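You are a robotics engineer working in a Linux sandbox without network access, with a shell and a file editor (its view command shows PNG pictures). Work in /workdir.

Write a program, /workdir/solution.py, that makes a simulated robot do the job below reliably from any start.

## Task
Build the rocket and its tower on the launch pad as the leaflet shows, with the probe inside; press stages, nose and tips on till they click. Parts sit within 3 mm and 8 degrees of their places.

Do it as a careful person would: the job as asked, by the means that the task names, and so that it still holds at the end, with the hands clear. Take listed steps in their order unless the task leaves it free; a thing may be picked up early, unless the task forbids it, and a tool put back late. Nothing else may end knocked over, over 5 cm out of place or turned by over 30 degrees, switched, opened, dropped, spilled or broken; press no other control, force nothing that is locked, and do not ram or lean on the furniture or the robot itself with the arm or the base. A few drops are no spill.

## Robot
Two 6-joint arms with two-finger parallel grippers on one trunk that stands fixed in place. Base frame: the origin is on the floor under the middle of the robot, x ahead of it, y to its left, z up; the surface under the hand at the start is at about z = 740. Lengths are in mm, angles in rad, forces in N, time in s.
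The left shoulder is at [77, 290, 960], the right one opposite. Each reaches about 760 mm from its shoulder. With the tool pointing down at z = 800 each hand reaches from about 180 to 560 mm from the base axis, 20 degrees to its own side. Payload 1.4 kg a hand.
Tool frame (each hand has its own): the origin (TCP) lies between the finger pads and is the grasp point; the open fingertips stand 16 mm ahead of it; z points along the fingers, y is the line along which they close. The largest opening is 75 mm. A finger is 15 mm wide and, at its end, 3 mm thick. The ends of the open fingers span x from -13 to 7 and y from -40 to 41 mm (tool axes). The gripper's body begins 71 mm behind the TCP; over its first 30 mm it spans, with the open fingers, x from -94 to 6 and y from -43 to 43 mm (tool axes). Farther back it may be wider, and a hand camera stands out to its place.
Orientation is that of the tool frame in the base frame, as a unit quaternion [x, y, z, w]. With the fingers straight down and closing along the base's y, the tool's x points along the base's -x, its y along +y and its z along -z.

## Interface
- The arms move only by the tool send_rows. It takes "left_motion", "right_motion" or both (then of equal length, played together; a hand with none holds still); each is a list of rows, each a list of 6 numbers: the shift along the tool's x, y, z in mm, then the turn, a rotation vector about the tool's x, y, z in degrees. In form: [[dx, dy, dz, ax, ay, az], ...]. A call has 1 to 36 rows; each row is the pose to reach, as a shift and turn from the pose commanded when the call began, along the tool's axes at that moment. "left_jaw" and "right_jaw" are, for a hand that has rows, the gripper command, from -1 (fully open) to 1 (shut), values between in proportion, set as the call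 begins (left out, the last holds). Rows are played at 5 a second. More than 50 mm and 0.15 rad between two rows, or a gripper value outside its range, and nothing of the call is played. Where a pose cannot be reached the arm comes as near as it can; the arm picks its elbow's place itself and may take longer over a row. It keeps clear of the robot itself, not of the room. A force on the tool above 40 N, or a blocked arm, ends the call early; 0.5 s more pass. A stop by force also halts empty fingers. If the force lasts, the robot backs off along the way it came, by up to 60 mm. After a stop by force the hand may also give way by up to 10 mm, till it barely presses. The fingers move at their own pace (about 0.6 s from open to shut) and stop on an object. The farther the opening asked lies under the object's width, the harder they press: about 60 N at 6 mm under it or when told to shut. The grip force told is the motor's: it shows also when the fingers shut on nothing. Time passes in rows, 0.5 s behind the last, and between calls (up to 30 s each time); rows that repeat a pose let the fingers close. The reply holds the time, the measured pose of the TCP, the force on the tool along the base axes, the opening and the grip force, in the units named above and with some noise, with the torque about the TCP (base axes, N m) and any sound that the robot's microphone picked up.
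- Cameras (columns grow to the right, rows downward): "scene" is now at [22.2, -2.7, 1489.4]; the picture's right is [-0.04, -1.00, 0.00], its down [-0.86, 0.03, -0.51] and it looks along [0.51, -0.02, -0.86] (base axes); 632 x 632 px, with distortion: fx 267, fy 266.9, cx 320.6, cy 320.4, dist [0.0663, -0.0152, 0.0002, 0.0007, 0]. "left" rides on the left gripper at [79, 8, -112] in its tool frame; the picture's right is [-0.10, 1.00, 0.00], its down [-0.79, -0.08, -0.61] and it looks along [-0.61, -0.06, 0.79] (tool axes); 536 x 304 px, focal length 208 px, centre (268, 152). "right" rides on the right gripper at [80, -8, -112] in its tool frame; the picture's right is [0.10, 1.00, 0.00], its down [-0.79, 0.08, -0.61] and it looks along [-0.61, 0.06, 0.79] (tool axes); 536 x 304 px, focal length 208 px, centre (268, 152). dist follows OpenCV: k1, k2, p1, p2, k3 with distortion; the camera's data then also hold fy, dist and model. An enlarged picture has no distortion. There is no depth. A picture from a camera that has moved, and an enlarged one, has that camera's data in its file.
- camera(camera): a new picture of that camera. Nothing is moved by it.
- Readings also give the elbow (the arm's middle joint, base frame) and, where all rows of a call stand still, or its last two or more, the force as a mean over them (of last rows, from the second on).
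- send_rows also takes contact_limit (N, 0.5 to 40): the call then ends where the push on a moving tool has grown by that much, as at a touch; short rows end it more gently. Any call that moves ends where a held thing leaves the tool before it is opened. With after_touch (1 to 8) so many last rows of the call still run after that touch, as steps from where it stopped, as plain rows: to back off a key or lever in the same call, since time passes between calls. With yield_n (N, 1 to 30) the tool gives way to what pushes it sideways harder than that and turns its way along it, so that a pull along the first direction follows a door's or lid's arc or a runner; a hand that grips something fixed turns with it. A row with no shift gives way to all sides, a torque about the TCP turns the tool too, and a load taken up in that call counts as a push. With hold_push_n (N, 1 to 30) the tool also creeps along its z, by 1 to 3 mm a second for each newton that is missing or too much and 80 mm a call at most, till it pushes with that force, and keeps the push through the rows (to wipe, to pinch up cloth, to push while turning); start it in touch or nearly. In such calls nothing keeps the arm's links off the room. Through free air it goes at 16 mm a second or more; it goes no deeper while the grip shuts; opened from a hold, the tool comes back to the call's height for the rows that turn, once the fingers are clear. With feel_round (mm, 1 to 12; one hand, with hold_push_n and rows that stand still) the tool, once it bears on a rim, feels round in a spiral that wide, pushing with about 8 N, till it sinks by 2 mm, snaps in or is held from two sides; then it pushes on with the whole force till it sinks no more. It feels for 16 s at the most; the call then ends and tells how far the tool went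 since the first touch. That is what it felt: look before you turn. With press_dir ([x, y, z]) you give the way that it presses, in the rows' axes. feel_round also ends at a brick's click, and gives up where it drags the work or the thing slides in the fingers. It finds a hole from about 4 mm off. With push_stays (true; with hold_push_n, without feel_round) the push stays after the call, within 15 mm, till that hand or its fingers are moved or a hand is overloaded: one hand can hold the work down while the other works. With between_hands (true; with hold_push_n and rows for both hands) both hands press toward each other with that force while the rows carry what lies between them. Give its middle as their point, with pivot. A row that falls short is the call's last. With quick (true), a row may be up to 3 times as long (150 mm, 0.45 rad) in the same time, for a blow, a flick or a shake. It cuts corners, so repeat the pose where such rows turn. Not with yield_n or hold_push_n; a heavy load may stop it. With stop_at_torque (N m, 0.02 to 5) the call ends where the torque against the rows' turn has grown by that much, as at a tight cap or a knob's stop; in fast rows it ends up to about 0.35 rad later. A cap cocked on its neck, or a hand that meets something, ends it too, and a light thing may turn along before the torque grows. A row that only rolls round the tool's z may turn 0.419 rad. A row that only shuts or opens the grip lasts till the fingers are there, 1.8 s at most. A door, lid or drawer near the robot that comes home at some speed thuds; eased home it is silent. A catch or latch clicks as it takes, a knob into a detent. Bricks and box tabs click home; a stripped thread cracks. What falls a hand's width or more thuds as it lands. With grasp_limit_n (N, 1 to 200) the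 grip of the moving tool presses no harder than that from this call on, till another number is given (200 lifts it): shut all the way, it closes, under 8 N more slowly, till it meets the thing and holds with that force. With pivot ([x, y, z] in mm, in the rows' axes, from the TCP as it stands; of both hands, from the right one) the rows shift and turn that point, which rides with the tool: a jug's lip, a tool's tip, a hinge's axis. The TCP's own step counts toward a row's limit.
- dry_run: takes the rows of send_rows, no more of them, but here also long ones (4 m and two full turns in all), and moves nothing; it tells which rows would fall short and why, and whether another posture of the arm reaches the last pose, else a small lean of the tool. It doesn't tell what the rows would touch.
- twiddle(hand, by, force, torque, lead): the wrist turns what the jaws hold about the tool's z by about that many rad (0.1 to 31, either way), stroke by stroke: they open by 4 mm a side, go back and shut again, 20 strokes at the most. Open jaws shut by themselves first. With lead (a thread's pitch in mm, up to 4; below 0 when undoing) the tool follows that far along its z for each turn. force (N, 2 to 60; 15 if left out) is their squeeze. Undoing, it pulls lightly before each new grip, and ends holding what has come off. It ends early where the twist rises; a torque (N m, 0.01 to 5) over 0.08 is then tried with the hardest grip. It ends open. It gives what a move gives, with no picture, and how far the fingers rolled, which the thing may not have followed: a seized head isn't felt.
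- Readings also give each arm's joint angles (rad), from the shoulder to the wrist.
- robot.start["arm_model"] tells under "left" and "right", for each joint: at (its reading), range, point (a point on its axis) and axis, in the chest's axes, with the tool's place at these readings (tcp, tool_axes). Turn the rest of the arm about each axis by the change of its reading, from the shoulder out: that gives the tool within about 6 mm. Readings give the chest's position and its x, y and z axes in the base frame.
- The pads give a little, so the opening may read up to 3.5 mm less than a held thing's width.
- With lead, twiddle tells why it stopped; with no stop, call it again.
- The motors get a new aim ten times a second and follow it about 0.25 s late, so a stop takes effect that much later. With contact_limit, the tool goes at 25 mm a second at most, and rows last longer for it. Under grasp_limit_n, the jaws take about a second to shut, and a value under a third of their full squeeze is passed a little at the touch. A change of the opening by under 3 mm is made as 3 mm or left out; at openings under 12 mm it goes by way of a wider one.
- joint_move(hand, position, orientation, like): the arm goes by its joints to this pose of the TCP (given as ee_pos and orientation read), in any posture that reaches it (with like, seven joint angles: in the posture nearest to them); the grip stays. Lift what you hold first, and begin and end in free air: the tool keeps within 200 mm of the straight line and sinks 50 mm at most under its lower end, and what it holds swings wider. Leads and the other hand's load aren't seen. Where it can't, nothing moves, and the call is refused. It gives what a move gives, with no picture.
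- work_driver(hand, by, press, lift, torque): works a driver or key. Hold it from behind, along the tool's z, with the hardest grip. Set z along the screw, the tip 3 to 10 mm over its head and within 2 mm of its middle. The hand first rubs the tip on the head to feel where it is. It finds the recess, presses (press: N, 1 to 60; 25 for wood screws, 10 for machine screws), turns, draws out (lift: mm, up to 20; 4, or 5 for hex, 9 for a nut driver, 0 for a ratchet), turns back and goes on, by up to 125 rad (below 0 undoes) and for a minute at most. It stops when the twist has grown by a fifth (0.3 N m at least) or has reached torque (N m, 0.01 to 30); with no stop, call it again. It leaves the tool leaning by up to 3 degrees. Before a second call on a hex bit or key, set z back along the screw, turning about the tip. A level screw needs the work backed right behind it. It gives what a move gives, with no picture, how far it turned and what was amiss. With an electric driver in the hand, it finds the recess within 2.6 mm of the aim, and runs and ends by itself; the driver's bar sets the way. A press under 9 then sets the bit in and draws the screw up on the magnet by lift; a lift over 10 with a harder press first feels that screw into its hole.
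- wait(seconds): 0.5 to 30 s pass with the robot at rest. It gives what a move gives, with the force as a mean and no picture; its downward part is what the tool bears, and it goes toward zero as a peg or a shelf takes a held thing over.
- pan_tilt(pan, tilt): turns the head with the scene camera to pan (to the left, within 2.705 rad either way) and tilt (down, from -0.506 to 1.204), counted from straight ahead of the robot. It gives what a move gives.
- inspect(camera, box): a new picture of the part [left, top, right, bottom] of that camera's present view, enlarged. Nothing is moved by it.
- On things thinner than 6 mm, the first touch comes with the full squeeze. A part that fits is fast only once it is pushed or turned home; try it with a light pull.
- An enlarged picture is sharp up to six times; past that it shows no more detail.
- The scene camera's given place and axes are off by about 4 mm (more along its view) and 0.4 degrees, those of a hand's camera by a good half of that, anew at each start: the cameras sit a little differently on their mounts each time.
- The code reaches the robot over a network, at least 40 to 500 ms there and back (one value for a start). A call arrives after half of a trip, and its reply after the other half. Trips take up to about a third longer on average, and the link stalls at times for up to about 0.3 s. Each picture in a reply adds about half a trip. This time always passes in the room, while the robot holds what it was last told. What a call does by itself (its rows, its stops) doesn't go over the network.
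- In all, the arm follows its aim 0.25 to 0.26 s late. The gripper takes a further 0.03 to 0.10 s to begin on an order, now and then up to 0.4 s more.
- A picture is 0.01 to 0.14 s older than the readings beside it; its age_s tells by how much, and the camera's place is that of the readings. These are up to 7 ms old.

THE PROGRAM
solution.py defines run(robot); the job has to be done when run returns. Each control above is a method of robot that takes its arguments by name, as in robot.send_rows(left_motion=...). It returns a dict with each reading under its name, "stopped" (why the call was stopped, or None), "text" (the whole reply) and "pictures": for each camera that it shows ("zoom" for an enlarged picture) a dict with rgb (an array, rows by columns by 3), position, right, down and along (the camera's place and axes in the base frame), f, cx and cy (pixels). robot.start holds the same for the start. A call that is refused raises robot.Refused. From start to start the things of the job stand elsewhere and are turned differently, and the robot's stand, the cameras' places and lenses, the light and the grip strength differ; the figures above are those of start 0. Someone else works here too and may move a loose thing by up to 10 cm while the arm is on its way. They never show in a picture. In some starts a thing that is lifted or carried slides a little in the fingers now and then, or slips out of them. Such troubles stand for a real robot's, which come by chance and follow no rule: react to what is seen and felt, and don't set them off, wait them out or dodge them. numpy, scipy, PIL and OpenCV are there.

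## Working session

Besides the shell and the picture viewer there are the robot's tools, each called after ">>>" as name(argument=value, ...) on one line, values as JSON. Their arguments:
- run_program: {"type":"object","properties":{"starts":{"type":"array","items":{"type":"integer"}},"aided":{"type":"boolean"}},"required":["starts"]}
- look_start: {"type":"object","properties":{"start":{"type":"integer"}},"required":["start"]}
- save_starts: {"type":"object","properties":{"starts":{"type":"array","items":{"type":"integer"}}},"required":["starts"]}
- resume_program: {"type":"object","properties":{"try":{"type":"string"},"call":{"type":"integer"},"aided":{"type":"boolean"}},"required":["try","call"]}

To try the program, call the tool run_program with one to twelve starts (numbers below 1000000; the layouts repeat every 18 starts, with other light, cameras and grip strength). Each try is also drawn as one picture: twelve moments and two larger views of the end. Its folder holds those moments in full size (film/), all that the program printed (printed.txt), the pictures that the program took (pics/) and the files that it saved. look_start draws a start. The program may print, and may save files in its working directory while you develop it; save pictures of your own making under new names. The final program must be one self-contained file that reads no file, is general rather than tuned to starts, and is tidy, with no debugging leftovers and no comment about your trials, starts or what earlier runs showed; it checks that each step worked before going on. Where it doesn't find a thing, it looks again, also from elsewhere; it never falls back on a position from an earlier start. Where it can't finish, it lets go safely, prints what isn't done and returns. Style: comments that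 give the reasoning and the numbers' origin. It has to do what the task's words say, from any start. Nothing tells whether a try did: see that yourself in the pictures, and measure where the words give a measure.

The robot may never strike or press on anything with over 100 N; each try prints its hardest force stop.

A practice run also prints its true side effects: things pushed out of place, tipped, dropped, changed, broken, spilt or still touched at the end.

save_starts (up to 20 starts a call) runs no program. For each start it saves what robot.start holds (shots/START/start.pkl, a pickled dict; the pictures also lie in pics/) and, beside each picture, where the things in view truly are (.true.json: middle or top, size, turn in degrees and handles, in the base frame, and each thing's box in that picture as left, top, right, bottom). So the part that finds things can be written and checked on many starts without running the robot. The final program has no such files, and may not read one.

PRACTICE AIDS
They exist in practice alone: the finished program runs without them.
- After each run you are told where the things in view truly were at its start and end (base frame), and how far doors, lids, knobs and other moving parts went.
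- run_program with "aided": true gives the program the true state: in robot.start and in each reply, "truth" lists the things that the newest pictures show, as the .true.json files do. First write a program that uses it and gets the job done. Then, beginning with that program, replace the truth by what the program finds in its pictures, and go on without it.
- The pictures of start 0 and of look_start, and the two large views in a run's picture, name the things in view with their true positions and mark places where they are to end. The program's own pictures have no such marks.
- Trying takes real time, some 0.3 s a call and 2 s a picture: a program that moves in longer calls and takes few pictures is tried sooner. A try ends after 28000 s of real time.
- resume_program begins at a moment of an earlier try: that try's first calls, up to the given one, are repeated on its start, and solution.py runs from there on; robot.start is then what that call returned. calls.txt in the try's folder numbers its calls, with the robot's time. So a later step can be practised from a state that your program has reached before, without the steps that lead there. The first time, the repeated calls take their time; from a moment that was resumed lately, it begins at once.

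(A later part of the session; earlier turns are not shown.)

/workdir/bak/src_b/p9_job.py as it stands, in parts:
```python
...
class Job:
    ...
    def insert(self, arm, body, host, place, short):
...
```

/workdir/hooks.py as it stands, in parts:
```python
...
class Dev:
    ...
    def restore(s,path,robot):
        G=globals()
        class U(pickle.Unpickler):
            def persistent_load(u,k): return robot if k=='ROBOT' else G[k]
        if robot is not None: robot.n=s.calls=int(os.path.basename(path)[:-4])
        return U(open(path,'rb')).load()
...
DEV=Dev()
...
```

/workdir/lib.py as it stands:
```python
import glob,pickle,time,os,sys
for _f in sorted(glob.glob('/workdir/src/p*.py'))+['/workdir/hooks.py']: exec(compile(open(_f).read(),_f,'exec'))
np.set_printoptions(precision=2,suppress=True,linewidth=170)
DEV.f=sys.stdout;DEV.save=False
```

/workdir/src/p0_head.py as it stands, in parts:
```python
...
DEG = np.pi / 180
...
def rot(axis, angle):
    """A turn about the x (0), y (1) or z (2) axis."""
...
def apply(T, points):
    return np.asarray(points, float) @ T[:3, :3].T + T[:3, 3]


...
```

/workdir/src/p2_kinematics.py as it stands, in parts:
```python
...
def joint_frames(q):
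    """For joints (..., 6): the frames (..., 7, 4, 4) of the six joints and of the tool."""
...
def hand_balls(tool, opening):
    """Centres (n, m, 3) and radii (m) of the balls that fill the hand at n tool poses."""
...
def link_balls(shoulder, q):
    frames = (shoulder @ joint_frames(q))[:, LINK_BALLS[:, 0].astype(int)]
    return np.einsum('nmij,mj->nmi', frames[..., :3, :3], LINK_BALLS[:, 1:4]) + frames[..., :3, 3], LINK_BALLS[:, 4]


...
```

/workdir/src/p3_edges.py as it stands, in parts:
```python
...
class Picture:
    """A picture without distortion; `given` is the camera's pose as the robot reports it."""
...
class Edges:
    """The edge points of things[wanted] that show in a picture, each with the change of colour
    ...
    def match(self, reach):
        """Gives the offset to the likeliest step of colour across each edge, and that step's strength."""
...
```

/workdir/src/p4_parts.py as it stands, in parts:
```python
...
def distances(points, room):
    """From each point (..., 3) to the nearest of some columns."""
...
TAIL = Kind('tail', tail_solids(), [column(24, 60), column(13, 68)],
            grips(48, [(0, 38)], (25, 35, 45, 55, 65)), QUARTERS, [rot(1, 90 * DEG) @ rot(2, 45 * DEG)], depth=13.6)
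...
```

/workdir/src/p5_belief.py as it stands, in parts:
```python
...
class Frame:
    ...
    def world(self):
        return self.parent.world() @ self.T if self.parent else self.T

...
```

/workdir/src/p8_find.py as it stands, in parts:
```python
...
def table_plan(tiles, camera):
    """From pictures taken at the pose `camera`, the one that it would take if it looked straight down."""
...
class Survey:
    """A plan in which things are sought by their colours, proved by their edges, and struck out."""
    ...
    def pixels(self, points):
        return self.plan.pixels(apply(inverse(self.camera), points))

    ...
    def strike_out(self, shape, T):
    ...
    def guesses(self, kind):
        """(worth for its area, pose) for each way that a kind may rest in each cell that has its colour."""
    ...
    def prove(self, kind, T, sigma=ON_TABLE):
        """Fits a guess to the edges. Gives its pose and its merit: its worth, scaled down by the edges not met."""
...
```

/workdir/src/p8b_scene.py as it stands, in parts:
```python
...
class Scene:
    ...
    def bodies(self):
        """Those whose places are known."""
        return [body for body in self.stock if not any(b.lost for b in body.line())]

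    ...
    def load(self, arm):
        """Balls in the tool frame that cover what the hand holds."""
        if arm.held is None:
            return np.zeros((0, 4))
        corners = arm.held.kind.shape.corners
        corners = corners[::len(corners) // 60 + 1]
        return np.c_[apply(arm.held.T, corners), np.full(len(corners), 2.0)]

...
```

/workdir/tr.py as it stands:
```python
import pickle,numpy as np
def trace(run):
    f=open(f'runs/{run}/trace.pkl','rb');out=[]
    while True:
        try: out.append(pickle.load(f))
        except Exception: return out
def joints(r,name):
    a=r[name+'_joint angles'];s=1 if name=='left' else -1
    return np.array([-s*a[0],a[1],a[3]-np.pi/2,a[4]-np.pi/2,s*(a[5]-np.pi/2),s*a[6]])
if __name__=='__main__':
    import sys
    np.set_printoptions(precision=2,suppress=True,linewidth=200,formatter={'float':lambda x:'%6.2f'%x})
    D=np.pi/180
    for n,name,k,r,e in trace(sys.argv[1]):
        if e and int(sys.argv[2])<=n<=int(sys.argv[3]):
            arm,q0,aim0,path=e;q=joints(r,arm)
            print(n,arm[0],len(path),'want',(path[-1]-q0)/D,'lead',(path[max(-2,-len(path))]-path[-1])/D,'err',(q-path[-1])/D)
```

View /workdir/tmp/m.png

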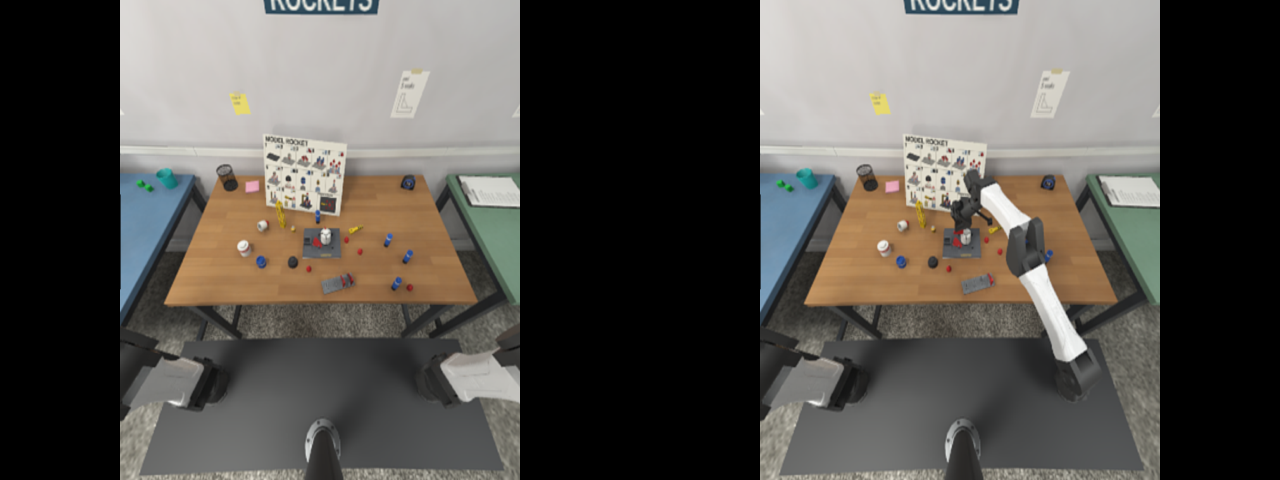

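```bash
cd /workdir; cat > tmp/t63.py <<'E'
import sys;sys.path.insert(0,'/workdir')
from lib import *
from tr import trace,joints
np.set_printoptions(precision=0,suppress=True,linewidth=200)
job=DEV.restore('runs/038_start83/ck/276.pkl',None)
print(job.clutter*[1,1,57.3,1,1,1,1])
arm=job.arms[1]
T=arm.world();print(T[:3,:3]*100,T[:3,3]);print((arm.base@joint_frames(arm.q))[:,:3,3])
c,r=link_balls(arm.base,arm.q[None]);print(np.c_[c[0],r,distances(c[0],job.clutter)-r][:8])
c,r=hand_balls(T[None],30);d=distances(c[0],job.clutter)-r;print(d.min(),c[0,d.argmin()],r[d.argmin()])
names={}
for n,nm,k,r,e in trace('038_start83'):
    for t in r.get('truth',[]): names[t['name']]=t
print(list(names))
for n,t in names.items():
    if 'leaf' in n or 'pad' in n: print(t)
E
OMP_NUM_THREADS=1 python3 tmp/t63.py; sed -n '/^HAND_BALLS/,/^def hand_balls/p' src/p2_kinematics.py
```

```text
[[ 737.  -86.  -86.    7.   10.    0.  785.]
 [ 749.  -85.  -86.    7.   10.    0.  850.]
 [ 767.  -84.  -86.    7.   10.    0.  940.]
 [ 792.  -82.  -86.    7.   10.    0. 1090.]
 [ 761.   68.  -99.  151.   10.    0.  785.]
 [ 773.   66.  -99.  151.   10.    0.  850.]
 [ 790.   63.  -99.  151.   10.    0.  940.]
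 [ 815.   59.  -99.  151.   10.    0. 1090.]
 [ 819.  253. -132.   55.   10.    0.  785.]
 [ 828.  245. -132.   55.   10.    0.  850.]
 [ 842.  233. -132.   55.   10.    0.  940.]
 [ 861.  216. -132.   55.   10.    0. 1090.]
 [ 803.  290.   -4.   15.   10.    0.  785.]
 [ 804.  302.   -4.   15.   10.    0.  850.]
 [ 805.  320.   -4.   15.   10.    0.  940.]
 [ 800.  300.  -97.   20.   10.    0.  785.]
 [ 812.  298.  -97.   20.   10.    0.  850.]
 [ 830.  296.  -97.   20.   10.    0.  940.]
 [ 802.  317. -129.    3.   10.    0.  785.]
 [ 812.  309. -129.    3.   10.    0.  850.]
 [ 826.  298. -129.    3.   10.    0.  940.]]
[[ -1. 100.  -7.]
 [ 97.   2.  24.]
 [ 24.  -6. -97.]] [555. -76. 824.]
[[  60. -300.  960.]
 [  79. -294.  960.]
 [ 312. -225. 1062.]
 [ 554. -153. 1055.]
 [ 561. -151.  981.]
 [ 561. -151.  981.]
 [ 559.  -61.  834.]]
[[ 554. -153. 1055.   48.  188.]
 [ 558. -152. 1010.   42.  178.]
 [ 603. -138.  985.   38.  129.]
 [ 637. -128.  988.   38.   97.]
 [ 328. -220. 1120.   42.  431.]
 [ 374. -206. 1107.   42.  382.]
 [ 420. -193. 1093.   42.  333.]
 [ 466. -179. 1080.   42.  285.]]
139.9276580810547 [590. -98. 899.] 17.0
['rocket tail', 'rocket fin', 'space probe', 'side booster', 'launch tower', 'tower arm', 'lower tank', 'tapered collar', 'upper tank', 'nose cone']
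HAND_BALLS = np.array([(x, y, -80, 17) for x in (-4, -28, -52, -76) for y in (-30, 0, 30)]
                      + [(-46, 0, z, 34) for z in (-108, -138, -166)] + [(-70, 0, -98, 22)]
                      + [(x, 0, -115, 10) for x in (8, 26, 44, 62)] + [(83, 0, -120, 15)]
                      + [(x, y, z, 3) for x, z in ((99, -121), (88, -107)) for y in (-16, 0, 16)], float)
# Balls along the links: (joint frame, x, y, z, radius).
LINK_BALLS = np.array([(3, 0, 0, 0, 48), (3, 0, 0, -45, 42), (3, 45, 0, -74, 38), (3, 80, 0, -74, 38)]
                      + [(2, x, 0, 60, 42) for x in (0, 50, 100, 150, 200)]
                      + [(1, 0, 0, z, 46) for z in (0, 60, 120, 180, 264)], float)


def hand_balls(tool, opening):
```

```bash
cd /workdir; python3 - <<'E'
import sys;sys.path.insert(0,'/workdir')
from tr import *
np.set_printoptions(precision=0,suppress=True,linewidth=200)
for run,a,b in (('029_start47',176,181),('038_start69',194,203),('038_start83',251,275)):
  print(run)
  for n,nm,k,r,e in trace(run):
    if a<=n<=b and 'right_ee_pos' in r and nm not in('camera','inspect'):
        print(n,nm[:4],len(k.get('right_motion',[])),np.array(r['right_ee_pos']),np.degrees(joints(r,'right'))[1:4],np.degrees(e[3][-1])[1:4] if e else '',np.array(r['right_contact_force']),np.round(r['right_moment'],1).tolist())
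for n,nm,k,r,e in trace('038_start83'):
    if n==279: print(r['text'])
E
```

```text
029_start47
176 send 36 [591. -48. 953.] [ 61. -62. -18.] [ 62. -66.  -6.] [-8. -2. -5.] [0.3, -0.7, 0.1]
177 send 7 [559. -57. 864.] [ 62. -47. -22.] [ 61. -47. -22.] [ 6.  2. -0.] [0.0, 0.0, 0.0]
180 send 4 [563. -59. 861.] [ 60. -43. -26.] [ 61. -44. -26.] [-6. -1. -0.] [-0.0, 0.0, 0.0]
038_start69
195 send 5 [593. -52. 871.] [ 70. -67. -16.] [ 72. -70.  -8.] [-26. -12.   1.] [0.4, -0.8, 0.1]
196 send 9 [587. -54. 860.] [ 70. -65. -16.] [ 72. -70.  -8.] [-32. -13.  -2.] [0.4, -0.7, 0.1]
197 join 0 [576. -58. 841.] [ 71. -62. -16.]  [-10.  -4.  -0.] [0.0, -0.1, -0.0]
198 send 5 [591. -56. 871.] [ 69. -65. -17.] [ 70. -65. -12.] [-14.  -6.  -1.] [0.2, -0.3, -0.0]
199 send 7 [577. -59. 843.] [ 72. -64. -15.] [ 70. -65. -12.] [ 1.  0. -2.] [0.1, -0.2, -0.0]
201 send 36 [ 470. -270. 1056.] [ 30. -42.  -5.] [ 28. -41.  -4.] [4. 0. 2.] [0.1, -0.0, -0.0]
202 send 28 [ 452. -365.  805.] [ 34.  13. -51.] [ 34.  12. -51.] [-0.  0. -0.] [0.0, 0.0, -0.0]
038_start83
251 send 36 [583. -53. 884.] [ 66. -60. -19.] [ 64. -61. -13.] [-6. -1. -3.] [0.2, -0.4, 0.0]
252 send 4 [570. -57. 881.] [ 65. -57. -18.] [ 64. -55. -18.] [4. 0. 1.] [-0.0, 0.0, -0.0]
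253 wait 0 [570. -57. 881.] [ 65. -57. -18.]  [3. 1. 1.] [-0.0, -0.0, 0.0]
256 send 6 [569. -60. 863.] [ 64. -51. -22.] [ 64. -51. -22.] [-1. -0.  0.] [0.0, -0.0, 0.0]
258 send 4 [566. -61. 854.] [ 65. -50. -22.] [ 64. -51. -22.] [4. 1. 0.] [0.1, -0.0, -0.0]
259 send 4 [568. -61. 863.] [ 63. -50. -23.] [ 64. -50. -22.] [3. 1. 0.] [-0.0, -0.0, 0.0]
260 send 3 [569. -61. 858.] [ 64. -50. -23.] [ 64. -50. -23.] [2. 0. 0.] [0.0, 0.0, -0.0]
262 send 3 [569. -61. 858.] [ 64. -50. -23.] [ 64. -50. -23.] [-1.  0. -1.] [0.0, -0.0, 0.0]
264 send 4 [568. -61. 848.] [ 65. -51. -23.] [ 65. -50. -23.] [ 1. -1. -1.] [-0.0, -0.0, -0.0]
265 send 7 [566. -63. 832.] [ 66. -49. -25.] [ 67. -49. -23.] [-7. -1.  0.] [0.1, -0.0, -0.0]
266 send 5 [567. -62. 820.] [ 67. -47. -27.] [ 68. -47. -25.] [3. 2. 2.] [0.1, 0.0, -0.0]
267 send 4 [566. -62. 812.] [ 67. -46. -28.] [ 69. -46. -27.] [-0. -0.  4.] [0.1, 0.0, 0.0]
268 send 5 [566. -61. 813.] [ 68. -48. -27.] [ 68. -46. -28.] [ 2. -0.  3.] [0.1, 0.0, 0.0]
270 send 9 [566. -62. 810.] [ 67. -47. -28.] [ 71. -46. -27.] [-0. -0.  8.] [0.2, 0.0, -0.0]
271 send 9 [566. -61. 813.] [ 67. -46. -28.] [ 68. -46. -28.] [-4. -1.  1.] [0.0, -0.0, 0.0]
273 send 4 [566. -60. 814.] [ 67. -47. -28.] [ 67. -46. -28.] [6. 2. 3.] [0.0, -0.0, -0.0]
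274 send 1 [565. -60. 813.] [ 67. -46. -28.] [ 67. -46. -28.] [4. 1. 1.] [0.0, 0.1, 0.0]
275 send 7 [560. -60. 835.] [ 67. -52. -21.] [ 66. -53. -20.] [8. 2. 0.] [0.0, 0.0, -0.0]
clock: 506.2
left_ee_pos: [147.2, 526.5, 1037.2]
left_orientation: [-0.561, 0.819, 0.069, 0.101]
left_contact_force: [-0.3, -0.6, 0.0]
left_moment: [0.05, 0.0, 0.0]
left_gripper_width: 12.8
left_finger_force: 0.1
left_joint angles: [-1.203, -0.147, 0.0, 1.717, 1.325, 1.571, -0.002]
left_elbow: [53.0, 283.1, 1221.1]
right_ee_pos: [593.7, -53.3, 867.4]
right_orientation: [0.671, 0.718, 0.172, -0.06]
right_contact_force: [-19.0, -5.4, -4.3]
right_moment: [0.15, -0.55, -0.02]
right_gripper_width: 30.0
right_finger_force: 0.2
right_joint angles: [0.284, 1.204, 0.0, 0.503, 1.19, 1.293, 1.824]
right_elbow: [316.2, -224.9, 1055.1]
right joints allow a turn about the tool's z of: [0.175, 0.0]
chest position: [0.0, -0.0, 959.8]
chest axes: [[1.0, 0.0, 0.0], [0.0, 1.0, 0.0], [0.0, 0.0, 1.0]]
head pan, tilt: [-0.002, 0.949]
stops so far: 1, the hardest at 40 N
```

```bash
cd /workdir; ls runs/038_start56/pics | sed -n '1,3p;60,75p' | tr '\n' ' '; ls runs/038_start56/ck; sed -n 1,30p src/p3_edges.py | grep -A14 "class Picture"; cat runs/038_start56/pics/$(ls runs/038_start56/pics | grep json | sed -n 8p) | head -c 600; grep -n "inspect" runs/038_start56/calls.txt | sed -n '24,34p' | tr '\n' ' '
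```

```text
000_left.json 000_left.png 000_right.json 063_zoom.png 064_zoom.json 064_zoom.png 065_zoom.json 065_zoom.png 066_zoom.json 066_zoom.png 067_zoom.json 067_zoom.png 070_left.json 070_left.png 074_right.json 074_right.png 078_left.json 078_left.png 082_right.json 161.pkl
227.pkl
28.pkl
293.pkl
39.pkl
93.pkl
class Picture:
    """A picture without distortion; `given` is the camera's pose as the robot reports it."""

    def __init__(self, data):
        self.rgb = np.asarray(data['rgb'], np.float32)
        self.f = data['f']
        self.centre = np.array([data['cx'], data['cy']]) - 0.5    # as array indices
        self.size = np.array(self.rgb.shape[1::-1])
        axes = np.array([data['right'], data['down'], data['along']]).T
        self.given = pose(Rotation.from_matrix(axes).as_matrix(), data['position'])
        self.turn = np.eye(4)       # from the camera to the picture, where that is not as it was taken
        self.faintest = 0.1         # the strength from which an edge counts as met
        self.any_colour = True      # may a step of other colours than the expected ones stand in for it?
        self.blurred = {}

{"position": [27.4, 0.1, 1495.4], "right": [0.0009, -1.0, 0.0], "down": [-0.8127, -0.0007, -0.5827], "along": [0.5827, 0.0005, -0.8127], "f": 1271.6, "cx": -155.7, "cy": 283.3, "age_s": 0.1}88:88 336.5 s inspect 93:93 356.1 s inspect 101:101 383.4 s inspect 104:104 388.7 s inspect 111:111 411.3 s inspect 114:114 422.7 s inspect 115:115 422.9 s inspect 116:116 423.1 s inspect 117:117 423.2 s inspect 118:118 423.4 s inspect 119:119 423.6 s inspect 
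```

```bash
cd /workdir; cat >> lib.py <<'E'
import json
def saved_picture(run,n):
    f=glob.glob(f'/workdir/runs/{run}/pics/{n:03d}_*.png')[0]
    d=json.load(open(f[:-3]+'json'));d['rgb']=np.array(Image.open(f).convert('RGB'));return Picture(d)
def saved_plan(run,job,first):
    """the survey whose tiles begin at or after call `first`"""
    tiles=[];n=first
    zooms=sorted(int(os.path.basename(f)[:3]) for f in glob.glob(f'/workdir/runs/{run}/pics/*_zoom.png'))
    for n in zooms:
        if n>=first and all(n+k in zooms for k in range(18)):
            while n in zooms: tiles.append(saved_picture(run,n));n+=1
            return table_plan(tiles,job.head.world())
E
cat > tmp/t64.py <<'E'
import sys;sys.path.insert(0,'/workdir')
from lib import *
from tr import trace
job=DEV.restore('runs/038_start56/ck/93.pkl',None)
plan=saved_plan('038_start56',job,40)
for n,nm,k,r,e in trace('038_start56'):
    for t in r.get('truth',[]):
        if 'tail' in t['name'] and 44<n<70: last=t
print(last)
s=Survey(plan,job.rng,job.pad.world())
for b in job.bodies(): s.strike_out(b.kind.shape,b.world())
g=sorted(s.guesses(TAIL),key=lambda g:-g[0])
for w,T in g[:8]:
    m,T1=s.prove(TAIL,T);print(round(w,2),apply(T,TAIL.shape.centre),T[:3,2],round(m),np.round(s.last,2))
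w,T=[x for x in g if x[1][2,2]<.9][0]
ims=[]
for roll in (0,20,45,70):
    m,T1=s.prove(TAIL,T@rot(2,roll*DEG));print(roll,m,s.last,apply(T1,TAIL.shape.centre))
    E=Edges(plan,plan.given,[(TAIL.shape,T1)],[0]);off,st=E.match(2.5)
    c=s.pixels(apply(T,TAIL.shape.centre)[None])[0].astype(int)-[50,60]
    im=cv2.resize(plan.rgb.clip(0,255).astype('u1')[c[1]:c[1]+120,c[0]:c[0]+100],None,fx=3,fy=3,interpolation=cv2.INTER_CUBIC)
    for p,o,t in zip(E.pixel,off,st): cv2.circle(im,tuple(np.round((p-c+.33)*3).astype(int).tolist()),1,(0,255,0) if t>.2 and abs(o)<1.3 else (255,0,255),-1)
    ims.append(im)
Image.fromarray(np.hstack(ims)).save('tmp/m.png')
E
OMP_NUM_THREADS=1 python3 tmp/t64.py
```

```text
{'name': 'rocket tail', 'centre': [629.0, 332.0, 764.0], 'size': [48.0, 48.0, 68.0], 'yaw': 93.0, 'tilt': 90, 'foot_top_z': [731.0, 797.0]}Traceback (most recent call last):
  File "/workdir/tmp/t64.py", line 10, in <module>
    s=Survey(plan,job.rng,job.pad.world())
  File "/workdir/src/p8_find.py", line 52, in __init__
    self.plan, self.camera, self.rng, self.pad = plan, plan.given, rng, pad
                                                       ^^^^^^^^^^
AttributeError: 'NoneType' object has no attribute 'given'
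```

View /workdir/tmp/m.png

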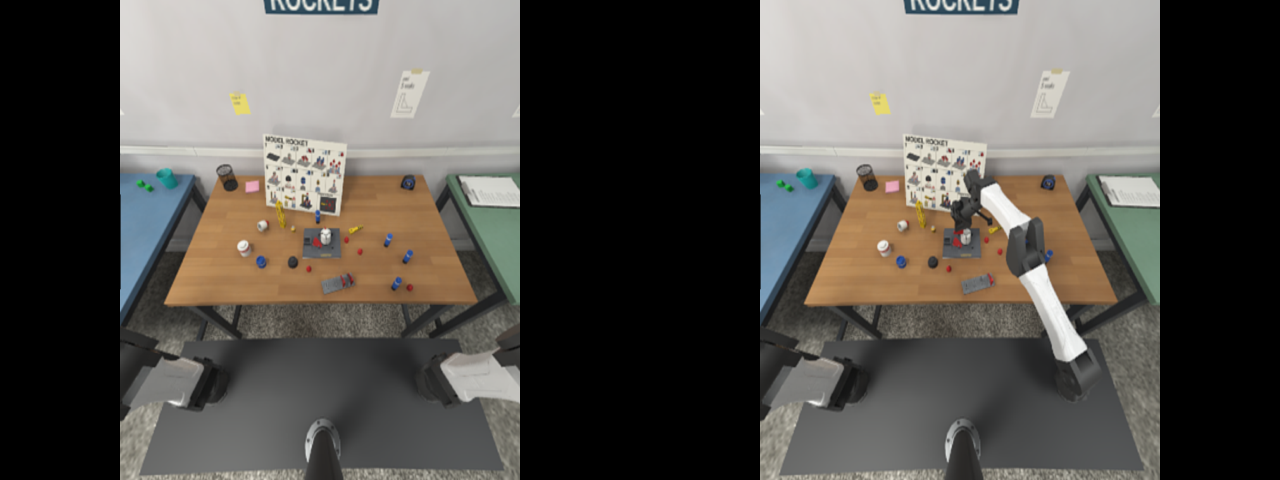

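```bash
cd /workdir; sed -i 's/range(18))/range(10))/' lib.py; OMP_NUM_THREADS=1 python3 tmp/t64.py
```

```text
{'name': 'rocket tail', 'centre': [629.0, 332.0, 764.0], 'size': [48.0, 48.0, 68.0], 'yaw': 93.0, 'tilt': 90, 'foot_top_z': [731.0, 797.0]}
0.56 [613.78 324.14 774.  ] [0. 0. 1.] 0 [0.54 0.31]
0.51 [625.84 332.54 763.96] [-0.97  0.26  0.  ] 0 [0.72 0.29]
0.5 [609.96 320.32 774.  ] [0. 0. 1.] 0 [0.53 0.28]
0.5 [613.78 324.14 774.  ] [0. 0. 1.] 0 [0.42 0.12]
0.5 [625.84 336.42 763.96] [-1.  0.  0.] 0 [0.77 0.42]
0.49 [609.96 320.32 774.  ] [0. 0. 1.] 0 [0.43 0.19]
0.49 [613.78 324.14 774.  ] [0. 0. 1.] 0 [0.53 0.17]
0.47 [613.78 324.14 774.  ] [0. 0. 1.] 0 [0.44 0.13]
0 0.0 (np.float64(0.6580429531279064), np.float64(0.29804535652257885)) [624.34 332.32 763.96]
20 1258.5515384599657 (np.float64(0.8391242394080528), np.float64(0.6585629597082527)) [623.15 330.34 763.96]
45 0.0 (np.float64(0.6300077720506656), np.float64(0.234396657353105)) [623.43 329.33 763.96]
70 0.0 (np.float64(0.5654433645853182), np.float64(0.181985306415317)) [624.91 335.51 763.96]
```

```bash
cd /workdir; sed -n '/^class Frame/,/^class Fit/p' src/p5_belief.py | grep -v '^$'; sed -n '/^def finger_back/,/^HAND_BALLS/p' src/p2_kinematics.py | grep -v '^$'; grep -n "^def \|^import\|^from" src/p0_head.py | cut -d: -f2 | tr '\n' ';'
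```

```text
class Frame:
    """An estimated pose T in a parent frame (None: the base). Its error is a twist in itself."""
    def __init__(self, belief, parent, T, sigma):
        self.belief, self.slot = belief, belief.enrol(self, 6)
        self.put(parent, T, sigma)
    def put(self, parent, T, sigma, axes=np.eye(4)):
        """Starts afresh; `sigma` holds along `axes`, a pose in this frame."""
        self.parent, self.T = parent, T
        self.belief.reset(self.slot, 0)
        self.loosen(sigma, axes)
    def loosen(self, sigma, axes=np.eye(4)):
        B = adjoint(axes) * sigma
        self.belief.P[self.slot, self.slot] += B @ B.T
    def settle(self, T, sigma):
        """Takes it as known, to `sigma`, that the pose is T."""
        A = np.eye(Belief.SIZE)[self.slot]
        self.belief.update(A, np.diag(sigma ** -2), twist_of(inverse(self.T) @ T) / sigma ** 2)
    def correct(self, step):
        self.T = self.T @ small_pose(step)
    def world(self):
        return self.parent.world() @ self.T if self.parent else self.T
    def jacobian(self):
        """This frame's twist in the base frame for each error in the filter."""
        J = self.parent.jacobian() if self.parent else np.zeros((6, Belief.SIZE))
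        J[:, self.slot] += adjoint(self.world())
        return J
class Body(Frame):
    """A thing on the table, in the rack, in a hand or on the rocket."""
    def __init__(self, belief, kind, parent=None, T=np.eye(4), sigma=np.zeros(6)):
        self.kind = kind
        self.built = False          # has it been put in its place, and checked there?
        self.clicked = False
        self.lost = parent is None
        self.doubts = 0             # pictures in a row that should have shown it and did not
        super().__init__(belief, parent, T, sigma)
    def relabel(self, turn):
        """Turns its frame by one of the turns after which it is the same."""
        self.T, A, P = self.T @ turn, adjoint(inverse(turn)), self.belief.P
        P[self.slot] = A @ P[self.slot]
        P[:, self.slot] = P[:, self.slot] @ A.T
    def line(self):
        """It, and the bodies that it stands on."""
        return [self] + (self.parent.line() if isinstance(self.parent, Body) else [])
class Fit:
def finger_back(z):
    """A finger is a wedge: straight at x = 7 on the camera's side, slanting on the other."""
    return np.interp(z, (-51, -39, 16), (-94, -60, -6))
def finger_thickness(z):
    return np.interp(z, (-60, 16), (27, 3))
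def finger_balls():
    """Balls (x, y from the inner face, z, radius) that fill a finger."""
    balls = []
    for z, n in ((14.5, 3), (9, 4), (3, 4), (-4, 4), (-12, 4), (-21, 4), (-31, 4), (-43, 4), (-57, 5)):
        r = finger_thickness(z) / 2
        balls += [(x, r, z, r) for x in np.linspace(7.5 - 0.8 * r, finger_back(z) + 0.8 * r, n)]
    return np.array(balls)
FINGER_BALLS = finger_balls()
# The gripper's plate and motors, and the camera on its stalk (tool frame).
HAND_BALLS = np.array([(x, y, -80, 17) for x in (-4, -28, -52, -76) for y in (-30, 0, 30)]
import collections;import contextlib;import itertools;import cv2;import numpy as np;from scipy.spatial import ConvexHull;from scipy.spatial.transform import Rotation;def pose(R=None, t=(0, 0, 0));def shift(x, y, z);def rot(axis, angle);def inverse(T);def apply(T, points);def small_pose(twist);def twist_of(T);def adjoint(T);def unit(v);def wrap(angle, period=2 * np.pi);def yaw_of(T);def on_table(x, y, yaw=0.0);
```

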